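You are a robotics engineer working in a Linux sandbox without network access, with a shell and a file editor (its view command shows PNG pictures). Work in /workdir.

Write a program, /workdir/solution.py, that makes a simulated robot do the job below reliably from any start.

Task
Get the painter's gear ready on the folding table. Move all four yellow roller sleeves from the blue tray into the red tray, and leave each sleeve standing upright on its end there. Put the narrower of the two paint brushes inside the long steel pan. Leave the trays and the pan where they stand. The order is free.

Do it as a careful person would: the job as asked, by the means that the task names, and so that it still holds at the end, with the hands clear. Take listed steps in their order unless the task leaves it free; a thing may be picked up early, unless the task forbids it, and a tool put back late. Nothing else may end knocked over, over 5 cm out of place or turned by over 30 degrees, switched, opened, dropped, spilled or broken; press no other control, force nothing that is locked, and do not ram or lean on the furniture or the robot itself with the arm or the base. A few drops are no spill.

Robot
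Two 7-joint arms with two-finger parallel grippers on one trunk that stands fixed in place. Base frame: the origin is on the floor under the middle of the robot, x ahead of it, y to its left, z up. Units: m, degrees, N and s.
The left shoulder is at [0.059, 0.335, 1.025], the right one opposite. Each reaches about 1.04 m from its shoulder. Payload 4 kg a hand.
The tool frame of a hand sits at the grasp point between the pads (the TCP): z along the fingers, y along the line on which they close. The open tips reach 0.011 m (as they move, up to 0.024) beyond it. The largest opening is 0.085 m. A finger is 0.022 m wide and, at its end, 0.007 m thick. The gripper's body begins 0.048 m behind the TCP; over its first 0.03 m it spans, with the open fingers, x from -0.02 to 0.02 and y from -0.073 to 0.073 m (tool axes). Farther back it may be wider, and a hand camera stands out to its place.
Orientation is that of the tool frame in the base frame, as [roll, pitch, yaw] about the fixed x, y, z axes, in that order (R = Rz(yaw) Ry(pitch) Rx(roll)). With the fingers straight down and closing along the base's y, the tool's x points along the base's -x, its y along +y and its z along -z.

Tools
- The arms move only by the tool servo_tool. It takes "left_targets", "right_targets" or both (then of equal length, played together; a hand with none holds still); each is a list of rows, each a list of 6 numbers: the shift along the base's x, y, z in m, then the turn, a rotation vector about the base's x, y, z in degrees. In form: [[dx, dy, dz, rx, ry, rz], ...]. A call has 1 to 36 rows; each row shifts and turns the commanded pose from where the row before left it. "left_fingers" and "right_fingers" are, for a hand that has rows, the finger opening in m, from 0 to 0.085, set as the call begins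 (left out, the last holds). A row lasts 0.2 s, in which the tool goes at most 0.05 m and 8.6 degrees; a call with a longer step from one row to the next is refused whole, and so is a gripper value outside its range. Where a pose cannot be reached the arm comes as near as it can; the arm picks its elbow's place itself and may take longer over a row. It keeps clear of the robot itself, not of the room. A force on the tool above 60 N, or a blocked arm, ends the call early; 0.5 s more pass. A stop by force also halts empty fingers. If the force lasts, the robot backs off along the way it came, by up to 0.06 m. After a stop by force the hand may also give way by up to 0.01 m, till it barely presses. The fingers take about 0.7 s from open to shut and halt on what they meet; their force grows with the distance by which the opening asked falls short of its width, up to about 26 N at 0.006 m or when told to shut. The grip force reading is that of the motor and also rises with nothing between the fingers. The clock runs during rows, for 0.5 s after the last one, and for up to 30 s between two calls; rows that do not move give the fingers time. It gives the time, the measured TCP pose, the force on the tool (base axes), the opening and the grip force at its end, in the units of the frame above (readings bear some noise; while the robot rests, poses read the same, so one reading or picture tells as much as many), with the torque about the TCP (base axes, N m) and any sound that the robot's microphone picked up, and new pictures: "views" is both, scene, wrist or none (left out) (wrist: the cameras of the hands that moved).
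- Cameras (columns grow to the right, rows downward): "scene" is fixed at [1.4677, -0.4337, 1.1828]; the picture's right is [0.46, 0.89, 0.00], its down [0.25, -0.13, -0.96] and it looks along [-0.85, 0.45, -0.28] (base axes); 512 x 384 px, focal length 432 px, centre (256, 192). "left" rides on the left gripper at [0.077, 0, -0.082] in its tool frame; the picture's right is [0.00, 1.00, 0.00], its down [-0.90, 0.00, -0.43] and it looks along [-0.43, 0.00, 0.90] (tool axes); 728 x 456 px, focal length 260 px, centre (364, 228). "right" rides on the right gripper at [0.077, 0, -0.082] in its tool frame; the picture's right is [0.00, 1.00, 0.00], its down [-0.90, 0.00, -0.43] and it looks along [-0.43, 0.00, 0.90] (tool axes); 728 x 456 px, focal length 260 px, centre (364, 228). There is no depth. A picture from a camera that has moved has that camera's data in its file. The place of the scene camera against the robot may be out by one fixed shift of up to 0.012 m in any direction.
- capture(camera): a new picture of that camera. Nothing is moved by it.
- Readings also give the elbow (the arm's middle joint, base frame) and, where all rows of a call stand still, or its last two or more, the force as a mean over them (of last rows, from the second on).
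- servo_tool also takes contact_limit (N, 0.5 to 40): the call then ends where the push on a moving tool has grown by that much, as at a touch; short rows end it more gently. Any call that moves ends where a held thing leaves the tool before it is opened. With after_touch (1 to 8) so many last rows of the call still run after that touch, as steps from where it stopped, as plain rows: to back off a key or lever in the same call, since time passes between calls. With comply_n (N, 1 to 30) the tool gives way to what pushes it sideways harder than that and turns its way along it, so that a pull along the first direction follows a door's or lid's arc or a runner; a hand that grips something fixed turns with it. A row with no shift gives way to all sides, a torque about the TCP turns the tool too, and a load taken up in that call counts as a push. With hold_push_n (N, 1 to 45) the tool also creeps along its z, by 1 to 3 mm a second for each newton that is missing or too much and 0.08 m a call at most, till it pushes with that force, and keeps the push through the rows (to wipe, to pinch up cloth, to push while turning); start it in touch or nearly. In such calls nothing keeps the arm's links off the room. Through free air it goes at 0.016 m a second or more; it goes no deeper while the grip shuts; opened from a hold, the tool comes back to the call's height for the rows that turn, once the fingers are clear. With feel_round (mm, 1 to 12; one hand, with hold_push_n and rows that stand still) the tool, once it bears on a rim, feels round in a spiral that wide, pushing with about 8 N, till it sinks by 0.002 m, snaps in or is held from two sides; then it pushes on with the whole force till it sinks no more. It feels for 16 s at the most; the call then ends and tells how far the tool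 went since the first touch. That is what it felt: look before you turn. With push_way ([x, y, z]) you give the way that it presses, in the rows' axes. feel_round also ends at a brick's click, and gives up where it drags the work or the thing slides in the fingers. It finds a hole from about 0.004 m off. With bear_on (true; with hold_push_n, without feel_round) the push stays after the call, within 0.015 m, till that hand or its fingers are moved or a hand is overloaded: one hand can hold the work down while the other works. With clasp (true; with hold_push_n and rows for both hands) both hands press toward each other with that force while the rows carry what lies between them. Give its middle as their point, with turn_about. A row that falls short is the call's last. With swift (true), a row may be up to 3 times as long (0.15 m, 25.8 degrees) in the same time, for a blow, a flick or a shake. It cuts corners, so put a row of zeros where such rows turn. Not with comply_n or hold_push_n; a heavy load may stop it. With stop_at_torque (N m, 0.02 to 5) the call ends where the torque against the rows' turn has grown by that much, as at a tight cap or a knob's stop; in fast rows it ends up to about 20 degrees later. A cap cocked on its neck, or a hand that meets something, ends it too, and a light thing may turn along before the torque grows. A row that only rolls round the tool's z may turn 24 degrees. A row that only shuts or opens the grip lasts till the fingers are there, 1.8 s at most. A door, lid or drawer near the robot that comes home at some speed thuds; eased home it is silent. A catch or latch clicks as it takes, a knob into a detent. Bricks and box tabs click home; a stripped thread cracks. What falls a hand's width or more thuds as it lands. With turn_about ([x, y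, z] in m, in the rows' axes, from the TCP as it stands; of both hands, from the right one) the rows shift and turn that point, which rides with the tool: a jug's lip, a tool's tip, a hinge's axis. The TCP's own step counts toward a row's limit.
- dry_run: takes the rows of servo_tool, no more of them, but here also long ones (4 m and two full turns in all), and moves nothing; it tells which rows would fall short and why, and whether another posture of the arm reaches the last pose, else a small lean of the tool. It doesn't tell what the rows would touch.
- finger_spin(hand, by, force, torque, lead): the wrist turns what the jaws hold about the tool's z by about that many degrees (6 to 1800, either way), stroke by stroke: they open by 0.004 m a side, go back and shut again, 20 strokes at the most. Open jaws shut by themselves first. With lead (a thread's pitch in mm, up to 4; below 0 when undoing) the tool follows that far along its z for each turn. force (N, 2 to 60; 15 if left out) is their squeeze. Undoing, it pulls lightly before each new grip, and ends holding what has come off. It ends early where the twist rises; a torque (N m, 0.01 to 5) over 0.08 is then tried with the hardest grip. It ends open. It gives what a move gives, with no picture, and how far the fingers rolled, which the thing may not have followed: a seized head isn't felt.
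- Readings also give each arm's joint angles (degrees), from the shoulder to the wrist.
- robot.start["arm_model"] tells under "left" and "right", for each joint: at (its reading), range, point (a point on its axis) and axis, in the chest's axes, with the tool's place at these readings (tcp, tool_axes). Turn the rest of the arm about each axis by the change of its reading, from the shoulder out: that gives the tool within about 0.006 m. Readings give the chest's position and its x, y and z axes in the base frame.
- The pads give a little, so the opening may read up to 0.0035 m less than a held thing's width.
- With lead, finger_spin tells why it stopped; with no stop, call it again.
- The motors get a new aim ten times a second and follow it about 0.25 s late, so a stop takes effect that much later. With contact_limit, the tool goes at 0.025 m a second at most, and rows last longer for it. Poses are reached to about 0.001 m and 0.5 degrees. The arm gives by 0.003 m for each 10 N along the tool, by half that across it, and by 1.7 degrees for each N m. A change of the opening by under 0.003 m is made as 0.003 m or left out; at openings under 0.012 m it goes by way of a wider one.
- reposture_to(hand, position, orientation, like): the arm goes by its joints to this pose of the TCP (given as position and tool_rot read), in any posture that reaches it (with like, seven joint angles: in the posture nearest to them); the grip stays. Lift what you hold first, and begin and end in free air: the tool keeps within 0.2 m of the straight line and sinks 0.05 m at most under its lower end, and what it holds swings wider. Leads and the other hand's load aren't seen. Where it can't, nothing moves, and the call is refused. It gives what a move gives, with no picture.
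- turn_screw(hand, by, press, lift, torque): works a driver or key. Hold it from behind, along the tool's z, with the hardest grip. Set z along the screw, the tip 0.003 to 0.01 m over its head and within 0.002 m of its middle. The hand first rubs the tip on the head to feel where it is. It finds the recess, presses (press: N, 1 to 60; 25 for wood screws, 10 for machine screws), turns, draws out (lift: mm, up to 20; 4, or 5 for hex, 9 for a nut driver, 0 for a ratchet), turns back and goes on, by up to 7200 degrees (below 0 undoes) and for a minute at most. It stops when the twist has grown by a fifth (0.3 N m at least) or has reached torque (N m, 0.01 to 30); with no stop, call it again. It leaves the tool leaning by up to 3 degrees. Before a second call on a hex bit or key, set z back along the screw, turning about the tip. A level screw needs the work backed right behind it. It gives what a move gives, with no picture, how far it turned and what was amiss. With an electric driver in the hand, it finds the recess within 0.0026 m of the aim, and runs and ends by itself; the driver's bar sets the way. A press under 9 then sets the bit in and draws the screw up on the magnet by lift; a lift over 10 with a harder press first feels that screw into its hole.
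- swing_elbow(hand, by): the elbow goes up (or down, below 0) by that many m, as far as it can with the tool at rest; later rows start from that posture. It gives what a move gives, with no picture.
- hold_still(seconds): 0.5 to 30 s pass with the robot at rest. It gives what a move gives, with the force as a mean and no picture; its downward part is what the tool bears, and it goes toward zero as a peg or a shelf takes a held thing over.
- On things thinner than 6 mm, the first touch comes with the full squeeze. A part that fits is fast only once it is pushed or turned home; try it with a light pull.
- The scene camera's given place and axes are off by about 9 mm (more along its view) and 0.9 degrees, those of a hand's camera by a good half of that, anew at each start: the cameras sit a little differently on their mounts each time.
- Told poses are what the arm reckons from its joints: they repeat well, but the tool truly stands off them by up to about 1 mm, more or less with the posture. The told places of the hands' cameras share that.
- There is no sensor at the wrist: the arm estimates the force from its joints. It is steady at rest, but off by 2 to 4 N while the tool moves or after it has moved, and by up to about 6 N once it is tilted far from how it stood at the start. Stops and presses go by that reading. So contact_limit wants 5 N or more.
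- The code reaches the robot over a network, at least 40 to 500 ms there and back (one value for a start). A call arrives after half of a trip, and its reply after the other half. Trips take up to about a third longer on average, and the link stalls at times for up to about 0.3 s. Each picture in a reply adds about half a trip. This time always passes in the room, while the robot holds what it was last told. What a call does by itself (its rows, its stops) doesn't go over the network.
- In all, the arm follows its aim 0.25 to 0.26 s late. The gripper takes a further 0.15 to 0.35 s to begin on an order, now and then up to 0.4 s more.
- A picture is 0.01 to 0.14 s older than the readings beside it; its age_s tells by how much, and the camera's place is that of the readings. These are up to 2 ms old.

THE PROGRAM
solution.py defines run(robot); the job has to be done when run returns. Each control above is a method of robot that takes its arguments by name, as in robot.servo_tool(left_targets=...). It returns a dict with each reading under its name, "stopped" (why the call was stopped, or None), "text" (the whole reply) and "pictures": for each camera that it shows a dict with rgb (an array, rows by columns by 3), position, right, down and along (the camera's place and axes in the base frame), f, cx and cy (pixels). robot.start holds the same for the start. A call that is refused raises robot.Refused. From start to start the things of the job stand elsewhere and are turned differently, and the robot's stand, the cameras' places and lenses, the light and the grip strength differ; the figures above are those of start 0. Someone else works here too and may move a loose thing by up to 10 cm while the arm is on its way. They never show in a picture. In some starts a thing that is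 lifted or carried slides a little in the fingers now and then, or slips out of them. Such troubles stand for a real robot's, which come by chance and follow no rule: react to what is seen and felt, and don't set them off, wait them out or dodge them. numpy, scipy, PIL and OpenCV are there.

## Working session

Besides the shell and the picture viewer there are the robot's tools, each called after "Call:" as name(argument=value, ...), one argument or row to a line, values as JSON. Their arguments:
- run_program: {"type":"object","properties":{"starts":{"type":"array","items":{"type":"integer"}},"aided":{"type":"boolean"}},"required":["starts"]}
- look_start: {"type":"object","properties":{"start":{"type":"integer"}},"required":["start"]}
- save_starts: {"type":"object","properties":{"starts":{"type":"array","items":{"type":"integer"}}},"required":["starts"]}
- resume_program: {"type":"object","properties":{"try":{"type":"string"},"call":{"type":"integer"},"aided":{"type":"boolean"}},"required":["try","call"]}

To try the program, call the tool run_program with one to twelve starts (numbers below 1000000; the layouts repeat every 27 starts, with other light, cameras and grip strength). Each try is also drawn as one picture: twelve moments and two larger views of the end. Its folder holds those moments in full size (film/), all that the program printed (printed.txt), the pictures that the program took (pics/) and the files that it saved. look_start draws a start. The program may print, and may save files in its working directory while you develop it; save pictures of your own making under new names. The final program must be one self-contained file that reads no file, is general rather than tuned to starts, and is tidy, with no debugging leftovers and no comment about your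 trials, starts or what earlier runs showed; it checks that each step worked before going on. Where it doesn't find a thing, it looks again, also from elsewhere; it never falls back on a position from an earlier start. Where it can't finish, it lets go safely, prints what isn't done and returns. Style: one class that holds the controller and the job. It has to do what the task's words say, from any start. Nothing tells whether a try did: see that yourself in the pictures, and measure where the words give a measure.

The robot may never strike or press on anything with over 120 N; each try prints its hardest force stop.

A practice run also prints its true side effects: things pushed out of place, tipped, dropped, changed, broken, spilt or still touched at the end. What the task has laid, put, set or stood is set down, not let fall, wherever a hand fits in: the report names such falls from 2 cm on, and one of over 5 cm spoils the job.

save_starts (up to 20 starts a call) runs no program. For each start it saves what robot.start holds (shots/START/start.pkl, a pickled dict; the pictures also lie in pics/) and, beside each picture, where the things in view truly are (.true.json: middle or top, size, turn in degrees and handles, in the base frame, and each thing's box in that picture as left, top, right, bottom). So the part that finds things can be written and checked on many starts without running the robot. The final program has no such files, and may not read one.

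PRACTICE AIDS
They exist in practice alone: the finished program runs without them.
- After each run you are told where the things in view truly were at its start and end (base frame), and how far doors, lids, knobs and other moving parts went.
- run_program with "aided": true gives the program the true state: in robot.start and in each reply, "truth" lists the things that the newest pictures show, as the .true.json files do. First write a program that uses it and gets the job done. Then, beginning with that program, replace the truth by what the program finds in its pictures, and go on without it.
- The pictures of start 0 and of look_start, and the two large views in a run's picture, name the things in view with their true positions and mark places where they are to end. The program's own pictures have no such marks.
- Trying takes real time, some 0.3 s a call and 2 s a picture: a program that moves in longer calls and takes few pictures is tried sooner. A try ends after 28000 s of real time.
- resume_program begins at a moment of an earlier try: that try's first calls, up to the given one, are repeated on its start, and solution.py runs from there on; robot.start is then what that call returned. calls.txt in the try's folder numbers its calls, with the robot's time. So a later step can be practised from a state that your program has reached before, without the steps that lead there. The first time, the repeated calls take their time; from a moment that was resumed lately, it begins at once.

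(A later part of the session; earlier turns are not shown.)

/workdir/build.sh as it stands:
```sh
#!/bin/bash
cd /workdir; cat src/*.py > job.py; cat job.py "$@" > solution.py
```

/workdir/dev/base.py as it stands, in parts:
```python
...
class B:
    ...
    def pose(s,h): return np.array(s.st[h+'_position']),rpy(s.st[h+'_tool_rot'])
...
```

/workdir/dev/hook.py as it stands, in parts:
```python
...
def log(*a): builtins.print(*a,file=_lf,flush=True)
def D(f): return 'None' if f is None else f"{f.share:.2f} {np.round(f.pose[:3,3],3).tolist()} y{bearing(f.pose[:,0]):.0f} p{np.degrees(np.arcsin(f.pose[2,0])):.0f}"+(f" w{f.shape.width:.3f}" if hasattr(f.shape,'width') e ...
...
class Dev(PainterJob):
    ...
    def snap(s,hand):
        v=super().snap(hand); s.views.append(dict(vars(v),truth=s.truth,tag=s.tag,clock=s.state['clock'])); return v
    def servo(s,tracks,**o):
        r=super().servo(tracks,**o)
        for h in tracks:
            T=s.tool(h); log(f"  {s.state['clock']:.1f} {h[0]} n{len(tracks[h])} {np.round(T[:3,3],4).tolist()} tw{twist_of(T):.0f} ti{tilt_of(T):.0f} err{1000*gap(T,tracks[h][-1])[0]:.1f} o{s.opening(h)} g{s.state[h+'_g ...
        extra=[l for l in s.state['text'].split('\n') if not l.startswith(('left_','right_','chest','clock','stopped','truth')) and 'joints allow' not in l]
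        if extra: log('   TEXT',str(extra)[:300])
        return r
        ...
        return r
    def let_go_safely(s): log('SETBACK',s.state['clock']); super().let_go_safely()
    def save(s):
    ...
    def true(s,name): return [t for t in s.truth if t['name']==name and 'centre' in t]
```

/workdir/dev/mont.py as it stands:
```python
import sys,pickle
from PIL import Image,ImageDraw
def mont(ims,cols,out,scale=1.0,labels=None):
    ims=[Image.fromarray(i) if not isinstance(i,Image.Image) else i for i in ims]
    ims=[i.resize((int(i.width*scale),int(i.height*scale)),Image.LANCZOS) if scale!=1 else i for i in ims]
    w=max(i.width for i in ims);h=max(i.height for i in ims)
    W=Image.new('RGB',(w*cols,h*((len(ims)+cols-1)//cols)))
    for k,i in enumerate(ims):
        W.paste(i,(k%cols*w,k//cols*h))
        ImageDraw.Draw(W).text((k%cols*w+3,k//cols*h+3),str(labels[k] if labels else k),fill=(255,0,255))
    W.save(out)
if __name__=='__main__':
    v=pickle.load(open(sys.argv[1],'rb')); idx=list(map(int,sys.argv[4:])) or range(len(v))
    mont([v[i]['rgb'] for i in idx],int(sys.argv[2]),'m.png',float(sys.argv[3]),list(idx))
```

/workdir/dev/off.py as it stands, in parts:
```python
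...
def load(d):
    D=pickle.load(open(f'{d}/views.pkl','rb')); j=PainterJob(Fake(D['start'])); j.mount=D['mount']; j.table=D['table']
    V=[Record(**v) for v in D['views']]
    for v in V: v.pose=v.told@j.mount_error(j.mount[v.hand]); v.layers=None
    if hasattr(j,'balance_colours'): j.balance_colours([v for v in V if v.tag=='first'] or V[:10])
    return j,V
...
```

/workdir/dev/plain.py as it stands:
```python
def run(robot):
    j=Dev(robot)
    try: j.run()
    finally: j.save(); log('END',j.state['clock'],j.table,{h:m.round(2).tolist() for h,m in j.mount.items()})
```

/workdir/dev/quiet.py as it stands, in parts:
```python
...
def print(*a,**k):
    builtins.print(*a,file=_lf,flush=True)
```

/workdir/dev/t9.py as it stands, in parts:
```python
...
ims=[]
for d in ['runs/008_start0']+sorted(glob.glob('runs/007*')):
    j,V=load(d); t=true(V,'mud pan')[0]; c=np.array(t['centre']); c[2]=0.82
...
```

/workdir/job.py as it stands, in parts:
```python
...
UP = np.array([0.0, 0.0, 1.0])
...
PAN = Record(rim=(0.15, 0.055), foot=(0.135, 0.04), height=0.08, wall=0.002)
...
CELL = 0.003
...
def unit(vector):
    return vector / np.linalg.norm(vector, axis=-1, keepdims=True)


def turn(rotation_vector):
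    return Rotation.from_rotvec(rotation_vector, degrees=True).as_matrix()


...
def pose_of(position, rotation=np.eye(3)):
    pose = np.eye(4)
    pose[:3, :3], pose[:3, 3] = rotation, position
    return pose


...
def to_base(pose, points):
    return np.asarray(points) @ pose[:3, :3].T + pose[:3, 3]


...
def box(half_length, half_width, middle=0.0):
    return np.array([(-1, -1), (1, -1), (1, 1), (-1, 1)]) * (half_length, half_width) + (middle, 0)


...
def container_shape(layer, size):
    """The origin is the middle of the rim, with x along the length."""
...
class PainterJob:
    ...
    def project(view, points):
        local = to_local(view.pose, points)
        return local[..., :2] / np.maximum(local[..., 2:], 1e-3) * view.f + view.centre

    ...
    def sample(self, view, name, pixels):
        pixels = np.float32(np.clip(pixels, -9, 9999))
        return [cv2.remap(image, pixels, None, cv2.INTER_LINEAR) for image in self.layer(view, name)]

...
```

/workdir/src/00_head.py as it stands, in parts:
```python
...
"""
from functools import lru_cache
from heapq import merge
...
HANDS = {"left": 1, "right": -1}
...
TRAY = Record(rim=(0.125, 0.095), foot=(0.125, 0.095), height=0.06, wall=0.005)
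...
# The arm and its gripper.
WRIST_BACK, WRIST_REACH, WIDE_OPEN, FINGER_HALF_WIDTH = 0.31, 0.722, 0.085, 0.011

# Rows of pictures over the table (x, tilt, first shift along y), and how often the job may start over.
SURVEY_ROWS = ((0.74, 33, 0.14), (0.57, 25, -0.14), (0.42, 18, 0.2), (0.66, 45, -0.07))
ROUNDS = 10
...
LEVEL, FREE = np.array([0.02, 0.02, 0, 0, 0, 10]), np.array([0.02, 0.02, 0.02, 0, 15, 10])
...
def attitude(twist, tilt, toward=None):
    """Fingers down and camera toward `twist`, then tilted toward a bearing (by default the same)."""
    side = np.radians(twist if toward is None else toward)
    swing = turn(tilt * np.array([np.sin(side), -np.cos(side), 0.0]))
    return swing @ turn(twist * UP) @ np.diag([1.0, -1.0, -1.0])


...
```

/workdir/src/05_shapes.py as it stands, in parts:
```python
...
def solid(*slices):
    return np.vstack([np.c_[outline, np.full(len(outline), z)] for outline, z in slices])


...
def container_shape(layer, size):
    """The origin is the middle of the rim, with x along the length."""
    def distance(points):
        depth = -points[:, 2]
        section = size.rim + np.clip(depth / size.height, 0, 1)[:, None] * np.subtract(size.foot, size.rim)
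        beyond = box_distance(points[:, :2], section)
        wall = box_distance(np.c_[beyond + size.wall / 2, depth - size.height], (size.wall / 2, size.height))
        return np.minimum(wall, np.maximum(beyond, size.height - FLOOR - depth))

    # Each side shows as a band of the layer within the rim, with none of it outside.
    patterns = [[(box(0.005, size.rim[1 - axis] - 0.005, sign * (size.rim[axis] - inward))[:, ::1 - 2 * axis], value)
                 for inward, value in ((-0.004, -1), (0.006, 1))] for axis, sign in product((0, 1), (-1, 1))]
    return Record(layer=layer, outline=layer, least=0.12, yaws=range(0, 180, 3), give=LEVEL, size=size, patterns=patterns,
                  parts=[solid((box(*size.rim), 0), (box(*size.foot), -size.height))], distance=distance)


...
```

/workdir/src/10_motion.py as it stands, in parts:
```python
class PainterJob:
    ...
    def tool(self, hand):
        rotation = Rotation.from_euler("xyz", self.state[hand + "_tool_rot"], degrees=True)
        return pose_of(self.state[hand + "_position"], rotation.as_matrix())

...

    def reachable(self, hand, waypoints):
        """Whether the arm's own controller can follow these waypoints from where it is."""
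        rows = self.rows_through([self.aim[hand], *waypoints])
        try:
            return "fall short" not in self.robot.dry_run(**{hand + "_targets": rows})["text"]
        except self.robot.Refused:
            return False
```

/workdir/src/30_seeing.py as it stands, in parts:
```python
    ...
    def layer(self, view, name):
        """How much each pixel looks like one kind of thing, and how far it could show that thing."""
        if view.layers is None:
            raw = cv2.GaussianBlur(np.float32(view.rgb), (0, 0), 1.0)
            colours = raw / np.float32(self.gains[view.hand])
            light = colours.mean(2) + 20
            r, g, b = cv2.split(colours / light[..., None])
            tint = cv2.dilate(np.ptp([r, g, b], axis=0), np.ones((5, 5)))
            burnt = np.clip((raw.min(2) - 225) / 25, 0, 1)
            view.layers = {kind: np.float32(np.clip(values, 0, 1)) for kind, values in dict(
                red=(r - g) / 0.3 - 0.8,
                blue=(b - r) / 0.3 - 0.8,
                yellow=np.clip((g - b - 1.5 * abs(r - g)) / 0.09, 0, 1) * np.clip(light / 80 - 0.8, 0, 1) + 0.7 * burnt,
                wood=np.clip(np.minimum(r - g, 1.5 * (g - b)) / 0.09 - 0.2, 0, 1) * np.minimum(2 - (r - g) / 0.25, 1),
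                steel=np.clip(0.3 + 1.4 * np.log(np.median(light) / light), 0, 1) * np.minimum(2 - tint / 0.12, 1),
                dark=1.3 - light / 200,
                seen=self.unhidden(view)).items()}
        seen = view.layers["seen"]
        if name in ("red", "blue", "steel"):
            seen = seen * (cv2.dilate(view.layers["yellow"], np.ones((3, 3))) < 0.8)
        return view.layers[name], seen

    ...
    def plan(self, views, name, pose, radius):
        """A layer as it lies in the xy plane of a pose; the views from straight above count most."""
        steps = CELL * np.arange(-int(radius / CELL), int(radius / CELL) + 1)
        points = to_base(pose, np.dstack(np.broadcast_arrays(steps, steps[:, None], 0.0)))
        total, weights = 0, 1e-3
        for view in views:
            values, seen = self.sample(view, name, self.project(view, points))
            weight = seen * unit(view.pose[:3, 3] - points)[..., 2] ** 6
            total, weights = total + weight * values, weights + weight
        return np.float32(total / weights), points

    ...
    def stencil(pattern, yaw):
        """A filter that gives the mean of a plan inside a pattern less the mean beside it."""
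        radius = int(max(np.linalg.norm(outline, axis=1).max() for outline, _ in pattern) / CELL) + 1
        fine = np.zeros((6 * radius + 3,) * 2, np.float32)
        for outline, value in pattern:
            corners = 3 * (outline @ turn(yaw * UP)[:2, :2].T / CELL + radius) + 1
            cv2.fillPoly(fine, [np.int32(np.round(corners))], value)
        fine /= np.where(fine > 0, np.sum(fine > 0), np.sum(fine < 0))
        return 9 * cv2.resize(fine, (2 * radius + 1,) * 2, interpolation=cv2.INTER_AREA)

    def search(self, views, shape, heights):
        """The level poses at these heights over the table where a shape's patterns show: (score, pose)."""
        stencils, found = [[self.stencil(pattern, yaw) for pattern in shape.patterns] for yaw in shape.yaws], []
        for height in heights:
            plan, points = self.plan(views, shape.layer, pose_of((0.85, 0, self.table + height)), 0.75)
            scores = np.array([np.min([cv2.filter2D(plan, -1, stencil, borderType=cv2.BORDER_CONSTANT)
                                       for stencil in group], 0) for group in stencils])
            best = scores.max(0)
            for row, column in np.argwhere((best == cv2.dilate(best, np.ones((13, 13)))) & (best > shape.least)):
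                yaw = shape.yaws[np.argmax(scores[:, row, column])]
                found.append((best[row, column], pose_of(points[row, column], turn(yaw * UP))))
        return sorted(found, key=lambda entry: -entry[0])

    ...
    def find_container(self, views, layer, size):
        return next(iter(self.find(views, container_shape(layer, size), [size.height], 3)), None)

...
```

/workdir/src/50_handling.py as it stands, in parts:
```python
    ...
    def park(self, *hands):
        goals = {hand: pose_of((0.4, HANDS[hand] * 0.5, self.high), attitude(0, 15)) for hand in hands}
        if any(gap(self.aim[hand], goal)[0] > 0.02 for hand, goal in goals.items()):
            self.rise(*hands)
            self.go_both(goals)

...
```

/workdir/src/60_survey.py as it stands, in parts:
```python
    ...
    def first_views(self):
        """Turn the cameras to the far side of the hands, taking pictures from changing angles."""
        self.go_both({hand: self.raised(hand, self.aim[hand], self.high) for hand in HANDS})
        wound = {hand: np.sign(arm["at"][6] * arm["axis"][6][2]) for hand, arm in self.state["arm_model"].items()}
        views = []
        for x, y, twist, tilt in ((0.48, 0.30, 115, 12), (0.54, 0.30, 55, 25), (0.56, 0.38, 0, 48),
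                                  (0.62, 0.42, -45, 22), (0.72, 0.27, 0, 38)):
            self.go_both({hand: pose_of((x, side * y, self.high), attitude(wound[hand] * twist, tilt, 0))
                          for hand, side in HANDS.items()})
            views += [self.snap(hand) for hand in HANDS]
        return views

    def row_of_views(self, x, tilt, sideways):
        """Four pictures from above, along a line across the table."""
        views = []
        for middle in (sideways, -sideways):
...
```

```bash
cd /workdir; python3 - <<'E'
p='src/30_seeing.py'; s=open(p).read()
s=s.replace("steel=np.clip(0.3 + 1.4 * np.log(np.median(light) / light), 0, 1) * np.minimum(2 - tint / 0.12, 1),","steel=np.minimum(np.hypot(*np.gradient(np.log(light))) / 0.06, 1) * np.minimum(2 - tint / 0.12, 1),")
open(p,'w').write(s)
E
./build.sh dev/hook.py dev/plain.py
cat > dev/t8.py <<'E'
from off import *
from multiprocessing import Pool
cv2.setNumThreads(1)
def pats(bands):
    size=PAN
    return [[(box(half, size.rim[1 - axis] - 0.003, sign * (size.rim[axis] - inward))[:, ::1 - 2 * axis], value)
                 for inward, half, value in bands] for axis, sign in product((0, 1), (-1, 1))]
VAR={'outer':((-0.010,0.005,-1),(0.001,0.004,1)),'outer2':((-0.008,0.004,-1),(0.002,0.004,1))}
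def layers(j,V,mode):
    for v in V:
        v.layers=None; j.layer(v,'steel')
        raw = cv2.GaussianBlur(np.float32(v.rgb), (0, 0), 1.0); colours = raw / np.float32(j.gains[v.hand]); light = colours.mean(2) + 20
        g=np.hypot(*np.gradient(np.log(light)))
        if mode=='notint': v.layers['steel']=np.float32(np.minimum(g/0.06,1))
def rep(j,F,lab,c):
    out=lab.ljust(14)
    for mode in ('std','notint'):
      layers(j,F,mode)
      for k,b in VAR.items():
        sh=container_shape('steel',PAN); sh.least=0.02; sh.patterns=pats(b)
        C=j.search(F,sh,[0.08]); t=[s for s,p in C if np.linalg.norm(p[:2,3]-c)<0.012]; f=[s for s,p in C if np.linalg.norm(p[:2,3]-c)>0.06]
        out+=f" | {mode} {k} {max(t+[0]):.2f} v {max(f+[0]):.2f}"
    return out
def one(d):
    j,V=load(d); o=[]; c=np.array(true(V,'mud pan')[0]['centre'][:2])
    if '008' in d:
        for a,b in ((10,18),(52,60),(16,17),(58,59)): o.append(rep(j,V[a:b],f'{a}:{b}',c))
    else:
        o.append(rep(j,V[:13],d[5:],c))
    return '\n'.join(o)
print('\n'.join(Pool(2).map(one,['runs/008_start0']+sorted(glob.glob('runs/007*')))))
E
python3 dev/t8.py
```

```text
10:18          | std outer 0.17 v 0.11 | std outer2 0.00 v 0.10 | notint outer 0.19 v 0.15 | notint outer2 0.00 v 0.14
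52:60          | std outer 0.13 v 0.10 | std outer2 0.15 v 0.10 | notint outer 0.13 v 0.14 | notint outer2 0.15 v 0.13
16:17          | std outer 0.20 v 0.09 | std outer2 0.22 v 0.08 | notint outer 0.20 v 0.10 | notint outer2 0.22 v 0.11
58:59          | std outer 0.18 v 0.12 | std outer2 0.20 v 0.13 | notint outer 0.18 v 0.13 | notint outer2 0.20 v 0.15
007_start12    | std outer 0.34 v 0.13 | std outer2 0.36 v 0.13 | notint outer 0.37 v 0.15 | notint outer2 0.38 v 0.11
007_start14    | std outer 0.36 v 0.13 | std outer2 0.34 v 0.12 | notint outer 0.36 v 0.11 | notint outer2 0.35 v 0.10
007_start17    | std outer 0.38 v 0.11 | std outer2 0.37 v 0.10 | notint outer 0.38 v 0.11 | notint outer2 0.39 v 0.10
007_start18    | std outer 0.35 v 0.11 | std outer2 0.33 v 0.13 | notint outer 0.36 v 0.17 | notint outer2 0.34 v 0.16
007_start19    | std outer 0.35 v 0.12 | std outer2 0.30 v 0.12 | notint outer 0.36 v 0.11 | notint outer2 0.31 v 0.11
007_start24    | std outer 0.33 v 0.12 | std outer2 0.30 v 0.10 | notint outer 0.36 v 0.12 | notint outer2 0.32 v 0.11
007_start5     | std outer 0.38 v 0.09 | std outer2 0.35 v 0.10 | notint outer 0.38 v 0.18 | notint outer2 0.36 v 0.13
007_start9     | std outer 0.29 v 0.12 | std outer2 0.28 v 0.12 | notint outer 0.30 v 0.12 | notint outer2 0.29 v 0.12
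```

```bash
cd /workdir; cat > dev/t8.py <<'E'
from off import *
from multiprocessing import Pool
cv2.setNumThreads(1)
def plan(j,views,pose,radius,t):
    steps = CELL * np.arange(-int(radius / CELL), int(radius / CELL) + 1)
    points = to_base(pose, np.dstack(np.broadcast_arrays(steps, steps[:, None], 0.0)))
    total, weights = 0, 1e-3
    for view in views:
        j.layer(view,'steel')
        view.layers['light']=np.log(cv2.GaussianBlur(np.float32(view.rgb), (0, 0), 1.0).mean(2)+20)
        values, seen = j.sample(view, 'light', j.project(view, points))
        slope=np.gradient(values,axis=1)+1j*np.gradient(values,axis=0)
        values=slope**2/(abs(slope)**2+t**2)
        weight = cv2.erode(np.float32(seen>0.99),np.ones((3,3))) * unit(view.pose[:3, 3] - points)[..., 2] ** 6
        total, weights = total + weight * values, weights + weight
    return total / weights, points
def st(pat,yaw):
    radius = int(max(np.linalg.norm(outline, axis=1).max() for outline, _ in pat) / CELL) + 1
    fine = np.zeros((6 * radius + 3,) * 2, np.float32)
    for outline, value in pat:
        corners = 3 * (outline @ turn(yaw * UP)[:2, :2].T / CELL + radius) + 1
        cv2.fillPoly(fine, [np.int32(np.round(corners))], value)
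    fine/=abs(fine).sum()
    return 9 * cv2.resize(fine, (2 * radius + 1,) * 2, interpolation=cv2.INTER_AREA)
def rep(j,F,lab,c):
    out=lab.ljust(14); size=PAN
    for t in (0.04,0.08):
      Z,pts=plan(j,F,pose_of((0.85,0,j.table+0.08)),0.75,t)
      for half in (0.002,0.004):
        pats=[[(box(half, size.rim[1 - axis] - 0.003, sign * (size.rim[axis] - 0.001))[:, ::1 - 2 * axis], 1-2*axis)] for axis, sign in product((0, 1), (-1, 1))]
        S=np.array([np.min([cv2.filter2D(np.float32(np.real(Z*np.exp(-2j*np.radians(y)))),-1,st(p,y),borderType=cv2.BORDER_CONSTANT) for p in pats],0) for y in range(0,180,3)]).max(0)
        d=np.linalg.norm(pts[...,:2]-c,axis=-1)
        out+=f" | {t} {half} {S[d<0.012].max():.2f} v {S[(d>0.015)&(d<0.06)].max():.2f} {S[d>0.06].max():.2f}"
    return out
def one(d):
    j,V=load(d); o=[]; c=np.array(true(V,'mud pan')[0]['centre'][:2])
    if '008' in d:
        for a,b in ((10,18),(52,60),(16,17),(58,59)): o.append(rep(j,V[a:b],f'{a}:{b}',c))
    else:
        o.append(rep(j,V[:13],d[5:],c))
    return '\n'.join(o)
print('\n'.join(Pool(2).map(one,['runs/008_start0']+sorted(glob.glob('runs/007*')))))
E
python3 dev/t8.py
```

```text
10:18          | 0.04 0.002 0.49 v 0.29 0.22 | 0.04 0.004 0.45 v 0.29 0.20 | 0.08 0.002 0.37 v 0.20 0.15 | 0.08 0.004 0.35 v 0.20 0.14
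52:60          | 0.04 0.002 0.57 v 0.45 0.22 | 0.04 0.004 0.55 v 0.42 0.20 | 0.08 0.002 0.43 v 0.29 0.15 | 0.08 0.004 0.42 v 0.28 0.13
16:17          | 0.04 0.002 0.61 v 0.37 0.13 | 0.04 0.004 0.56 v 0.35 0.11 | 0.08 0.002 0.42 v 0.24 0.09 | 0.08 0.004 0.39 v 0.22 0.09
58:59          | 0.04 0.002 0.67 v 0.48 0.16 | 0.04 0.004 0.68 v 0.47 0.15 | 0.08 0.002 0.52 v 0.31 0.11 | 0.08 0.004 0.53 v 0.30 0.09
007_start12    | 0.04 0.002 0.62 v 0.31 0.19 | 0.04 0.004 0.52 v 0.31 0.17 | 0.08 0.002 0.49 v 0.22 0.11 | 0.08 0.004 0.43 v 0.22 0.11
007_start14    | 0.04 0.002 0.56 v 0.30 0.23 | 0.04 0.004 0.52 v 0.28 0.20 | 0.08 0.002 0.42 v 0.19 0.14 | 0.08 0.004 0.37 v 0.19 0.12
007_start17    | 0.04 0.002 0.58 v 0.30 0.21 | 0.04 0.004 0.50 v 0.30 0.19 | 0.08 0.002 0.44 v 0.20 0.13 | 0.08 0.004 0.37 v 0.20 0.12
007_start18    | 0.04 0.002 0.57 v 0.27 0.20 | 0.04 0.004 0.52 v 0.26 0.19 | 0.08 0.002 0.44 v 0.19 0.15 | 0.08 0.004 0.36 v 0.19 0.14
007_start19    | 0.04 0.002 0.48 v 0.35 0.20 | 0.04 0.004 0.47 v 0.34 0.18 | 0.08 0.002 0.34 v 0.24 0.12 | 0.08 0.004 0.33 v 0.24 0.12
007_start24    | 0.04 0.002 0.62 v 0.31 0.21 | 0.04 0.004 0.52 v 0.31 0.18 | 0.08 0.002 0.48 v 0.20 0.14 | 0.08 0.004 0.39 v 0.20 0.13
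007_start5     | 0.04 0.002 0.54 v 0.31 0.22 | 0.04 0.004 0.52 v 0.31 0.20 | 0.08 0.002 0.41 v 0.20 0.15 | 0.08 0.004 0.38 v 0.20 0.14
007_start9     | 0.04 0.002 0.54 v 0.29 0.20 | 0.04 0.004 0.52 v 0.27 0.17 | 0.08 0.002 0.45 v 0.22 0.11 | 0.08 0.004 0.42 v 0.21 0.10
```

```bash
cd /workdir; python3 - <<'E'
p='src/05_shapes.py'; s=open(p).read()
a=s.index('    # Each side shows as a band'); b=s.index('                  parts=[solid((box(*size.rim), 0)')
s=s[:a]+'''    if layer == "steel":
        outline, patterns = "edge", [[(box(0.002, size.rim[1 - axis], side * size.rim[axis])[:, ::sign], sign)]
                                     for axis, sign in enumerate((1, -1)) for side in (-1, 1)]
    else:
        outline, patterns = layer, [[(box(*np.add(size.rim, grown)), value)
                                     for grown, value in ((0.015, -1), (0, 1), (-0.012, 0))]]
    return Record(layer=layer, outline=outline, least=0.3, yaws=range(0, 180, 3), give=LEVEL, size=size, patterns=patterns,
'''+s[b:]
open(p,'w').write(s)
p='src/30_seeing.py'; s=open(p).read()
s=s.replace("steel=np.minimum(np.hypot(*np.gradient(np.log(light))) / 0.06, 1) * np.minimum(2 - tint / 0.12, 1),","steel=np.log(light) / 6,\n                edge=np.minimum(np.hypot(*np.gradient(np.log(light))) / 0.06, 1) * np.minimum(2 - tint / 0.12, 1),")
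s=s.replace('if name in ("red", "blue", "steel"):','if name in ("red", "blue", "edge"):')
s=s.replace('''        """A layer as it lies in the xy plane of a pose; the views from straight above count most."""''','''        """A layer as it lies in the xy plane of a pose; the views from straight above count most.

        Steel has no colour, so its plan holds edges: complex numbers with twice the angle of their normals.
        """''')
s=s.replace('''            weight = seen * unit(view.pose[:3, 3] - points)[..., 2] ** 6
''','''            if name == "steel":
                slope = np.gradient(values, axis=1) + 1j * np.gradient(values, axis=0)
                values, seen = slope ** 2 / (abs(slope) ** 2 + 0.007 ** 2), cv2.erode(np.floor(seen), None)
            weight = seen * unit(view.pose[:3, 3] - points)[..., 2] ** 6
''')
s=s.replace("return np.float32(total / weights), points","return total / weights, points")
s=s.replace("fine /= np.where(fine > 0, np.sum(fine > 0), np.sum(fine < 0))","fine /= np.where(fine > 0, np.sum(fine > 0), np.sum(fine < 0)) + 1")
a=s.index('        stencils, found = '); b=s.index('            best = scores.max(0)')
s=s[:a]+'''        found = []
        for height in heights:
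            plan, points = self.plan(views, shape.layer, pose_of((0.85, 0, self.table + height)), 0.75)
            scores = np.array([self.match(plan, shape, yaw) for yaw in shape.yaws])
'''+s[b:]
s=s.replace('''    def search(self, views, shape, heights):''','''    def match(self, plan, shape, yaw):
        """How well a shape that is turned by this angle shows at each place of a plan."""
        plan = np.float32(np.real(plan * np.exp(-2j * np.radians(yaw))) if np.iscomplexobj(plan) else plan)
        return np.min([cv2.filter2D(plan, -1, self.stencil(pattern, yaw), borderType=cv2.BORDER_CONSTANT)
                       for pattern in shape.patterns], 0)

    def search(self, views, shape, heights):''')
open(p,'w').write(s)

p='src/00_head.py'; s=open(p).read()
s=s.replace("(0.42, 18, 0.2)","(0.5, 15, 0.2)")
s=s.replace("WRIST_BACK, WRIST_REACH, WIDE_OPEN, FINGER_HALF_WIDTH = 0.31, 0.722, 0.085, 0.011\n","WRIST_BACK, WRIST_REACH, WIDE_OPEN, FINGER_HALF_WIDTH = 0.31, 0.722, 0.085, 0.011\nELBOW_UP = [0, 30, 0, 70, 0, 60, 0]\n")
open(p,'w').write(s)
p='src/10_motion.py'; s=open(p).read()
s=s.replace('''    def reachable(self, hand, waypoints):''','''    def unwind(self, hand):
        """Bring an arm whose elbow has wandered aside back to its plain posture."""
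        if abs(self.state[hand + "_joint angles"][2]) > 55:
            with suppress(self.robot.Refused):
                self.state.update(self.robot.reposture_to(hand=hand, position=self.state[hand + "_position"],
                                                          orientation=self.state[hand + "_tool_rot"], like=ELBOW_UP))
                self.aim[hand] = self.tool(hand)

    def reachable(self, hand, waypoints):''')
open(p,'w').write(s)
p='src/00_head.py'; s=open(p).read()
s=s.replace("from functools import lru_cache","from contextlib import suppress\nfrom functools import lru_cache")
open(p,'w').write(s)
p='src/50_handling.py'; s=open(p).read()
s=s.replace("pose_of((0.4, HANDS[hand] * 0.5, self.high), attitude(0, 15))","pose_of((0.5, HANDS[hand] * 0.58, self.high), attitude(0, 15))")
open(p,'w').write(s)
p='src/60_survey.py'; s=open(p).read()
s=s.replace('''            views += [self.snap(hand) for hand in HANDS]
        return views

    def set_up_cameras''','''            views += [self.snap(hand) for hand in HANDS]
        for hand in HANDS:
            self.unwind(hand)
        return views

    def set_up_cameras''')
open(p,'w').write(s)
p='dev/hook.py'; s=open(p).read()
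s=s.replace("    def let_go_safely(s)","""    def unwind(s,hand):
        a=s.state[hand+'_joint angles']; super().unwind(hand); b=s.state[hand+'_joint angles']
        if a!=b: log('UNWIND',hand,a,b,s.state['clock'],s.state['text'][:200])
    def let_go_safely(s)""")
# terser log of two-handed moves
s=s.replace("        for h in tracks:\n","        for h in tracks:\n            if len(tracks)==2 and not r: continue\n")
s=s.replace("o or '',(r or '')[:90])","list(o.values()) or '',(r or '')[:70])")
open(p,'w').write(s)
E
./build.sh dev/hook.py dev/plain.py
cat > dev/t8.py <<'E'
from off import *
from multiprocessing import Pool
cv2.setNumThreads(1)
def rep(j,F,lab):
    out=lab.ljust(14)
    for lay,size in (('steel',PAN),('red',TRAY),('blue',TRAY)):
        t=time.time(); sh=container_shape(lay,size); C=j.search(F,sh,[size.height])
        out+=f' | {lay[0]} {[round(float(s),2) for s,p in C[:3]]} '+D(j.find_container(F,lay,size))
    return out
def one(d):
    j,V=load(d); o=[]
    if '008' in d:
        for a,b in ((10,18),(52,60),(16,17),(58,59),(51,52),(36,37)): o.append(rep(j,V[a:b],f'{a}:{b}'))
    else: o.append(rep(j,V[:13],d[5:]))
    return '\n'.join(o)
print('\n'.join(Pool(2).map(one,['runs/008_start0']+sorted(glob.glob('runs/007*')))))
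E
python3 dev/t8.py
```

```text
10:18          | s [0.37] 0.74 [0.63, 0.28, 0.82] y90 p0 | r [0.84, 0.39, 0.38] 0.96 [0.64, -0.33, 0.8] y90 p0 | b [0.57] 0.87 [0.64, -0.052, 0.8] y90 p0
52:60          | s [0.45] 0.79 [0.63, 0.28, 0.82] y90 p0 | r [0.72, 0.34, 0.33] 0.86 [0.641, -0.331, 0.8] y90 p0 | b [0.8, 0.38, 0.37] 0.95 [0.64, -0.051, 0.8] y90 p0
16:17          | s [0.51] 0.80 [0.627, 0.281, 0.82] y90 p0 | r [] None | b [0.42, 0.33] 0.94 [0.64, -0.058, 0.8] y90 p0
58:59          | s [0.67] 0.70 [0.632, 0.281, 0.82] y91 p0 | r [] None | b [0.68, 0.62, 0.4] 0.96 [0.639, -0.058, 0.8] y90 p0
51:52          | s [] None | r [] None | b [0.65, 0.55, 0.37] 0.87 [0.638, -0.056, 0.8] y90 p0
36:37          | s [] None | r [] None | b [] None
007_start12    | s [0.51] 0.88 [0.68, 0.228, 0.82] y90 p0 | r [0.81, 0.4, 0.38] 0.98 [0.692, -0.38, 0.8] y90 p0 | b [0.52] 0.88 [0.691, -0.099, 0.8] y90 p0
007_start14    | s [0.51] 0.71 [0.632, 0.276, 0.818] y90 p0 | r [0.8, 0.39, 0.37] 0.96 [0.64, -0.328, 0.798] y90 p0 | b [0.5] 0.67 [0.641, -0.051, 0.798] y90 p0
007_start17    | s [0.5] 0.78 [0.63, 0.28, 0.819] y91 p0 | r [0.82, 0.4, 0.38] 0.98 [0.637, -0.328, 0.799] y90 p0 | b [0.49] 0.71 [0.638, -0.045, 0.799] y90 p0
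007_start18    | s [0.49] 0.81 [0.632, 0.378, 0.82] y91 p0 | r [0.76, 0.38, 0.36] 0.91 [0.642, -0.23, 0.8] y90 p0 | b [0.51] 0.80 [0.642, 0.049, 0.8] y90 p0
007_start19    | s [0.38] 0.80 [0.628, 0.276, 0.821] y91 p0 | r [0.79, 0.39, 0.38] 0.95 [0.639, -0.33, 0.801] y90 p0 | b [0.44] 0.72 [0.639, -0.048, 0.801] y90 p0
007_start24    | s [0.53] 0.72 [0.63, 0.281, 0.819] y90 p0 | r [0.81, 0.39, 0.38] 0.97 [0.64, -0.329, 0.799] y90 p0 | b [0.52, 0.3] 0.68 [0.64, -0.046, 0.799] y90 p0
007_start5     | s [0.47] 0.80 [0.628, 0.378, 0.821] y90 p0 | r [0.76, 0.39, 0.36] 0.89 [0.639, -0.231, 0.801] y90 p0 | b [0.47] 0.81 [0.638, 0.048, 0.801] y90 p0
007_start9     | s [0.44] 0.77 [0.632, 0.182, 0.819] y90 p0 | r [0.81, 0.39, 0.37] 0.95 [0.641, -0.429, 0.799] y90 p0 | b [0.51] 0.88 [0.642, -0.15, 0.799] y90 p0
```

```bash
cd /workdir; python3 - <<'E'
p='src/05_shapes.py'; s=open(p).read()
s=s.replace('''        outline, patterns = "edge", [[(box(0.002, size.rim[1 - axis], side * size.rim[axis])[:, ::sign], sign)]
''','''        rim = np.subtract(size.rim, size.wall / 2)
        outline, patterns = "edge", [[(box(size.wall, rim[1 - axis], side * rim[axis])[:, ::sign], sign)]
''')
open(p,'w').write(s)
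E
./build.sh dev/hook.py dev/plain.py; python3 dev/t8.py | cut -c1-70
cat > dev/lg.sh <<'E'
#!/bin/bash
# brief log: dev/lg.sh RUN  (events only)
for d in /workdir/runs/$1*; do echo "== $d"; grep -E 'SURVEY|SETBACK|UNREACH|UNWIND|TEXT|END|^   brush|None|held thing|fell short' $d/log.txt | cut -c1-${2:-200}; done
E
chmod +x dev/lg.sh
```

```text
10:18          | s [0.47] 0.73 [0.63, 0.28, 0.82] y90 p0 | r [0.84, 0.
52:60          | s [0.54] 0.79 [0.63, 0.28, 0.82] y90 p0 | r [0.72, 0.
16:17          | s [0.56] 0.80 [0.627, 0.281, 0.82] y90 p0 | r [] None
58:59          | s [0.64] 0.70 [0.632, 0.281, 0.82] y91 p0 | r [] None
51:52          | s [] None | r [] None | b [0.65, 0.55, 0.37] 0.87 [0.
36:37          | s [] None | r [] None | b [] None
007_start12    | s [0.58] 0.88 [0.68, 0.228, 0.82] y90 p0 | r [0.81, 0
007_start14    | s [0.55] 0.71 [0.632, 0.276, 0.818] y90 p0 | r [0.8, 
007_start17    | s [0.54] 0.78 [0.63, 0.28, 0.819] y91 p0 | r [0.82, 0
007_start18    | s [0.56] 0.81 [0.632, 0.378, 0.82] y91 p0 | r [0.76, 
007_start19    | s [0.46] 0.80 [0.628, 0.276, 0.821] y91 p0 | r [0.79,
007_start24    | s [0.59] 0.72 [0.63, 0.281, 0.819] y90 p0 | r [0.81, 
007_start5     | s [0.52] 0.80 [0.628, 0.378, 0.821] y90 p0 | r [0.76,
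007_start9     | s [0.51] 0.77 [0.632, 0.182, 0.819] y90 p0 | r [0.81,
```

Call:
run_program(
  starts=[2,9,15,22,12,0],
  aided=true,
)

```text
start 2: the program ran to its end; ended at 378 s after 180 calls; force stops 0; side effects: none; picture: runs/009_start2/film.png
truly, at the start (base frame, m): roller sleeve middle [0.595, -0.01, 0.859], turned 0.0 degrees; brass tee bin top [0.64, -0.23, 0.744], turned 0.0 degrees; roller sleeve middle [0.595, 0.11, 0.859], turned 0.0 degrees; roller sleeve middle [0.685, -0.01, 0.859], turned 0.0 degrees; roller sleeve middle [0.685, 0.11, 0.859], turned 0.0 degrees; sash brush middle [0.898, 0.265, 0.748], turned 150.0 degrees; mud pan middle [0.63, 0.38, 0.78], turned 90.0 degrees; brass tee bin middle [0.64, -0.23, 0.77], turned 0.0 degrees; copper elbow bin middle [0.64, 0.05, 0.77], turned 0.0 degrees
truly, at the end (base frame, m): roller sleeve middle [0.593, -0.293, 0.859], turned 0.0 degrees; brass tee bin top [0.64, -0.23, 0.744], turned 0.0 degrees; roller sleeve middle [0.595, -0.165, 0.859], turned 0.0 degrees; roller sleeve middle [0.683, -0.294, 0.859], turned 0.0 degrees; roller sleeve middle [0.685, -0.165, 0.859], turned 0.0 degrees; sash brush middle [0.63, 0.375, 0.752], turned 90.0 degrees; mud pan middle [0.63, 0.38, 0.78], turned 90.0 degrees
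truly, parts that move: heat pump remote power button slides from 0 (shut) to 3 (open) mm: -0 at the start, -0 to -0 on the way, -0 at the end; heat pump remote warmer button slides from 0 (shut) to 3 (open) mm: -0 at the start, -0 to -0 on the way, -0 at the end
Looking again: the left hand lost what it held
Looking again: the left hand touched something on its way down
Done.

start 9: the program ran to its end; ended at 232 s after 137 calls; force stops 0; side effects: none; picture: runs/009_start9/film.png
truly, at the start (base frame, m): roller sleeve middle [0.595, -0.21, 0.859], turned 0.0 degrees; brass tee bin top [0.64, -0.43, 0.744], turned 0.0 degrees; roller sleeve middle [0.595, -0.09, 0.859], turned 0.0 degrees; roller sleeve middle [0.685, -0.21, 0.859], turned 0.0 degrees; roller sleeve middle [0.685, -0.09, 0.859], turned 0.0 degrees; sash brush middle [0.898, 0.065, 0.748], turned 150.0 degrees; mud pan middle [0.63, 0.18, 0.78], turned 90.0 degrees; brass tee bin middle [0.64, -0.43, 0.77], turned 0.0 degrees; copper elbow bin middle [0.64, -0.15, 0.77], turned 0.0 degrees
truly, at the end (base frame, m): roller sleeve middle [0.592, -0.491, 0.859], turned 0.0 degrees; roller sleeve middle [0.594, -0.364, 0.859], turned 0.0 degrees; roller sleeve middle [0.683, -0.493, 0.859], turned 0.0 degrees; roller sleeve middle [0.682, -0.366, 0.859], turned 0.0 degrees; sash brush middle [0.633, 0.179, 0.752], turned 90.0 degrees; mud pan middle [0.631, 0.18, 0.78], turned 90.0 degrees; brass tee bin middle [0.64, -0.43, 0.77], turned 0.0 degrees
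Done.

start 15: the program ran to its end; ended at 291 s after 161 calls; force stops 0; side effects: none; picture: runs/009_start15/film.png
truly, at the start (base frame, m): roller sleeve middle [0.595, -0.06, 0.859], turned 0.0 degrees; brass tee bin top [0.64, -0.28, 0.744], turned 0.0 degrees; roller sleeve middle [0.595, 0.06, 0.859], turned 0.0 degrees; roller sleeve middle [0.685, -0.06, 0.859], turned 0.0 degrees; roller sleeve middle [0.685, 0.06, 0.859], turned 0.0 degrees; sash brush middle [0.898, 0.215, 0.748], turned 150.0 degrees; mud pan middle [0.63, 0.33, 0.78], turned 90.0 degrees; copper elbow bin middle [0.64, 0.0, 0.77], turned 0.0 degrees; brass tee bin middle [0.64, -0.28, 0.77], turned 0.0 degrees
truly, at the end (base frame, m): roller sleeve middle [0.595, -0.344, 0.859], turned 0.0 degrees; roller sleeve middle [0.594, -0.216, 0.859], turned 0.0 degrees; roller sleeve middle [0.684, -0.344, 0.859], turned 0.0 degrees; roller sleeve middle [0.685, -0.216, 0.859], turned 0.0 degrees; sash brush middle [0.627, 0.319, 0.752], turned 90.0 degrees; mud pan middle [0.629, 0.33, 0.78], turned 90.0 degrees
Looking again: the left hand lost what it held
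Done.

start 22: the program ran to its end; ended at 270 s after 136 calls; force stops 0; side effects: none; picture: runs/009_start22/film.png
truly, at the start (base frame, m): roller sleeve middle [0.595, -0.06, 0.859], turned 0.0 degrees; brass tee bin top [0.64, -0.28, 0.744], turned 0.0 degrees; roller sleeve middle [0.595, 0.06, 0.859], turned 0.0 degrees; roller sleeve middle [0.685, -0.06, 0.859], turned 0.0 degrees; roller sleeve middle [0.685, 0.06, 0.859], turned 0.0 degrees; sash brush middle [0.898, 0.215, 0.748], turned 150.0 degrees; mud pan middle [0.63, 0.33, 0.78], turned 90.0 degrees; copper elbow bin middle [0.64, 0.0, 0.77], turned 0.0 degrees; brass tee bin middle [0.64, -0.28, 0.77], turned 0.0 degrees
truly, at the end (base frame, m): roller sleeve middle [0.594, -0.344, 0.859], turned 0.0 degrees; roller sleeve middle [0.595, -0.216, 0.859], turned 0.0 degrees; roller sleeve middle [0.685, -0.344, 0.859], turned 0.0 degrees; roller sleeve middle [0.686, -0.216, 0.859], turned 0.0 degrees; sash brush middle [0.631, 0.324, 0.752], turned 90.0 degrees; mud pan middle [0.63, 0.33, 0.78], turned 90.0 degrees
Done.

start 12: the program ran to its end; ended at 225 s after 135 calls; force stops 0; side effects: none; picture: runs/009_start12/film.png
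truly, at the start (base frame, m): roller sleeve middle [0.645, -0.16, 0.859], turned 0.0 degrees; brass tee bin top [0.69, -0.38, 0.744], turned 0.0 degrees; roller sleeve middle [0.645, -0.04, 0.859], turned 0.0 degrees; roller sleeve middle [0.735, -0.16, 0.859], turned 0.0 degrees; roller sleeve middle [0.735, -0.04, 0.859], turned 0.0 degrees; sash brush middle [0.948, 0.115, 0.748], turned 150.0 degrees; mud pan middle [0.68, 0.23, 0.78], turned 90.0 degrees
truly, at the end (base frame, m): roller sleeve middle [0.642, -0.445, 0.859], turned 0.0 degrees; roller sleeve middle [0.644, -0.315, 0.859], turned 0.0 degrees; roller sleeve middle [0.734, -0.444, 0.859], turned 0.0 degrees; roller sleeve middle [0.736, -0.316, 0.859], turned 0.0 degrees; sash brush middle [0.684, 0.226, 0.752], turned 88.0 degrees; mud pan middle [0.682, 0.23, 0.78], turned 90.0 degrees
Done.

start 0: the program ran to its end; ended at 228 s after 137 calls; force stops 0; side effects: none; picture: runs/009_start0/film.png
truly, at the start (base frame, m): roller sleeve middle [0.595, -0.11, 0.859], turned 0.0 degrees; brass tee bin top [0.64, -0.33, 0.744], turned 0.0 degrees; roller sleeve middle [0.595, 0.01, 0.859], turned 0.0 degrees; roller sleeve middle [0.685, -0.11, 0.859], turned 0.0 degrees; roller sleeve middle [0.685, 0.01, 0.859], turned 0.0 degrees; sash brush middle [0.898, 0.165, 0.748], turned 150.0 degrees; mud pan middle [0.63, 0.28, 0.78], turned 90.0 degrees; brass tee bin middle [0.64, -0.33, 0.77], turned 0.0 degrees; copper elbow bin middle [0.64, -0.05, 0.77], turned 0.0 degrees
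truly, at the end (base frame, m): roller sleeve middle [0.594, -0.395, 0.859], turned 0.0 degrees; roller sleeve middle [0.595, -0.265, 0.859], turned 0.0 degrees; roller sleeve middle [0.684, -0.393, 0.859], turned 0.0 degrees; roller sleeve middle [0.684, -0.265, 0.859], turned 0.0 degrees; sash brush middle [0.63, 0.271, 0.752], turned 90.0 degrees; mud pan middle [0.63, 0.28, 0.78], turned 90.0 degrees
Done.
```

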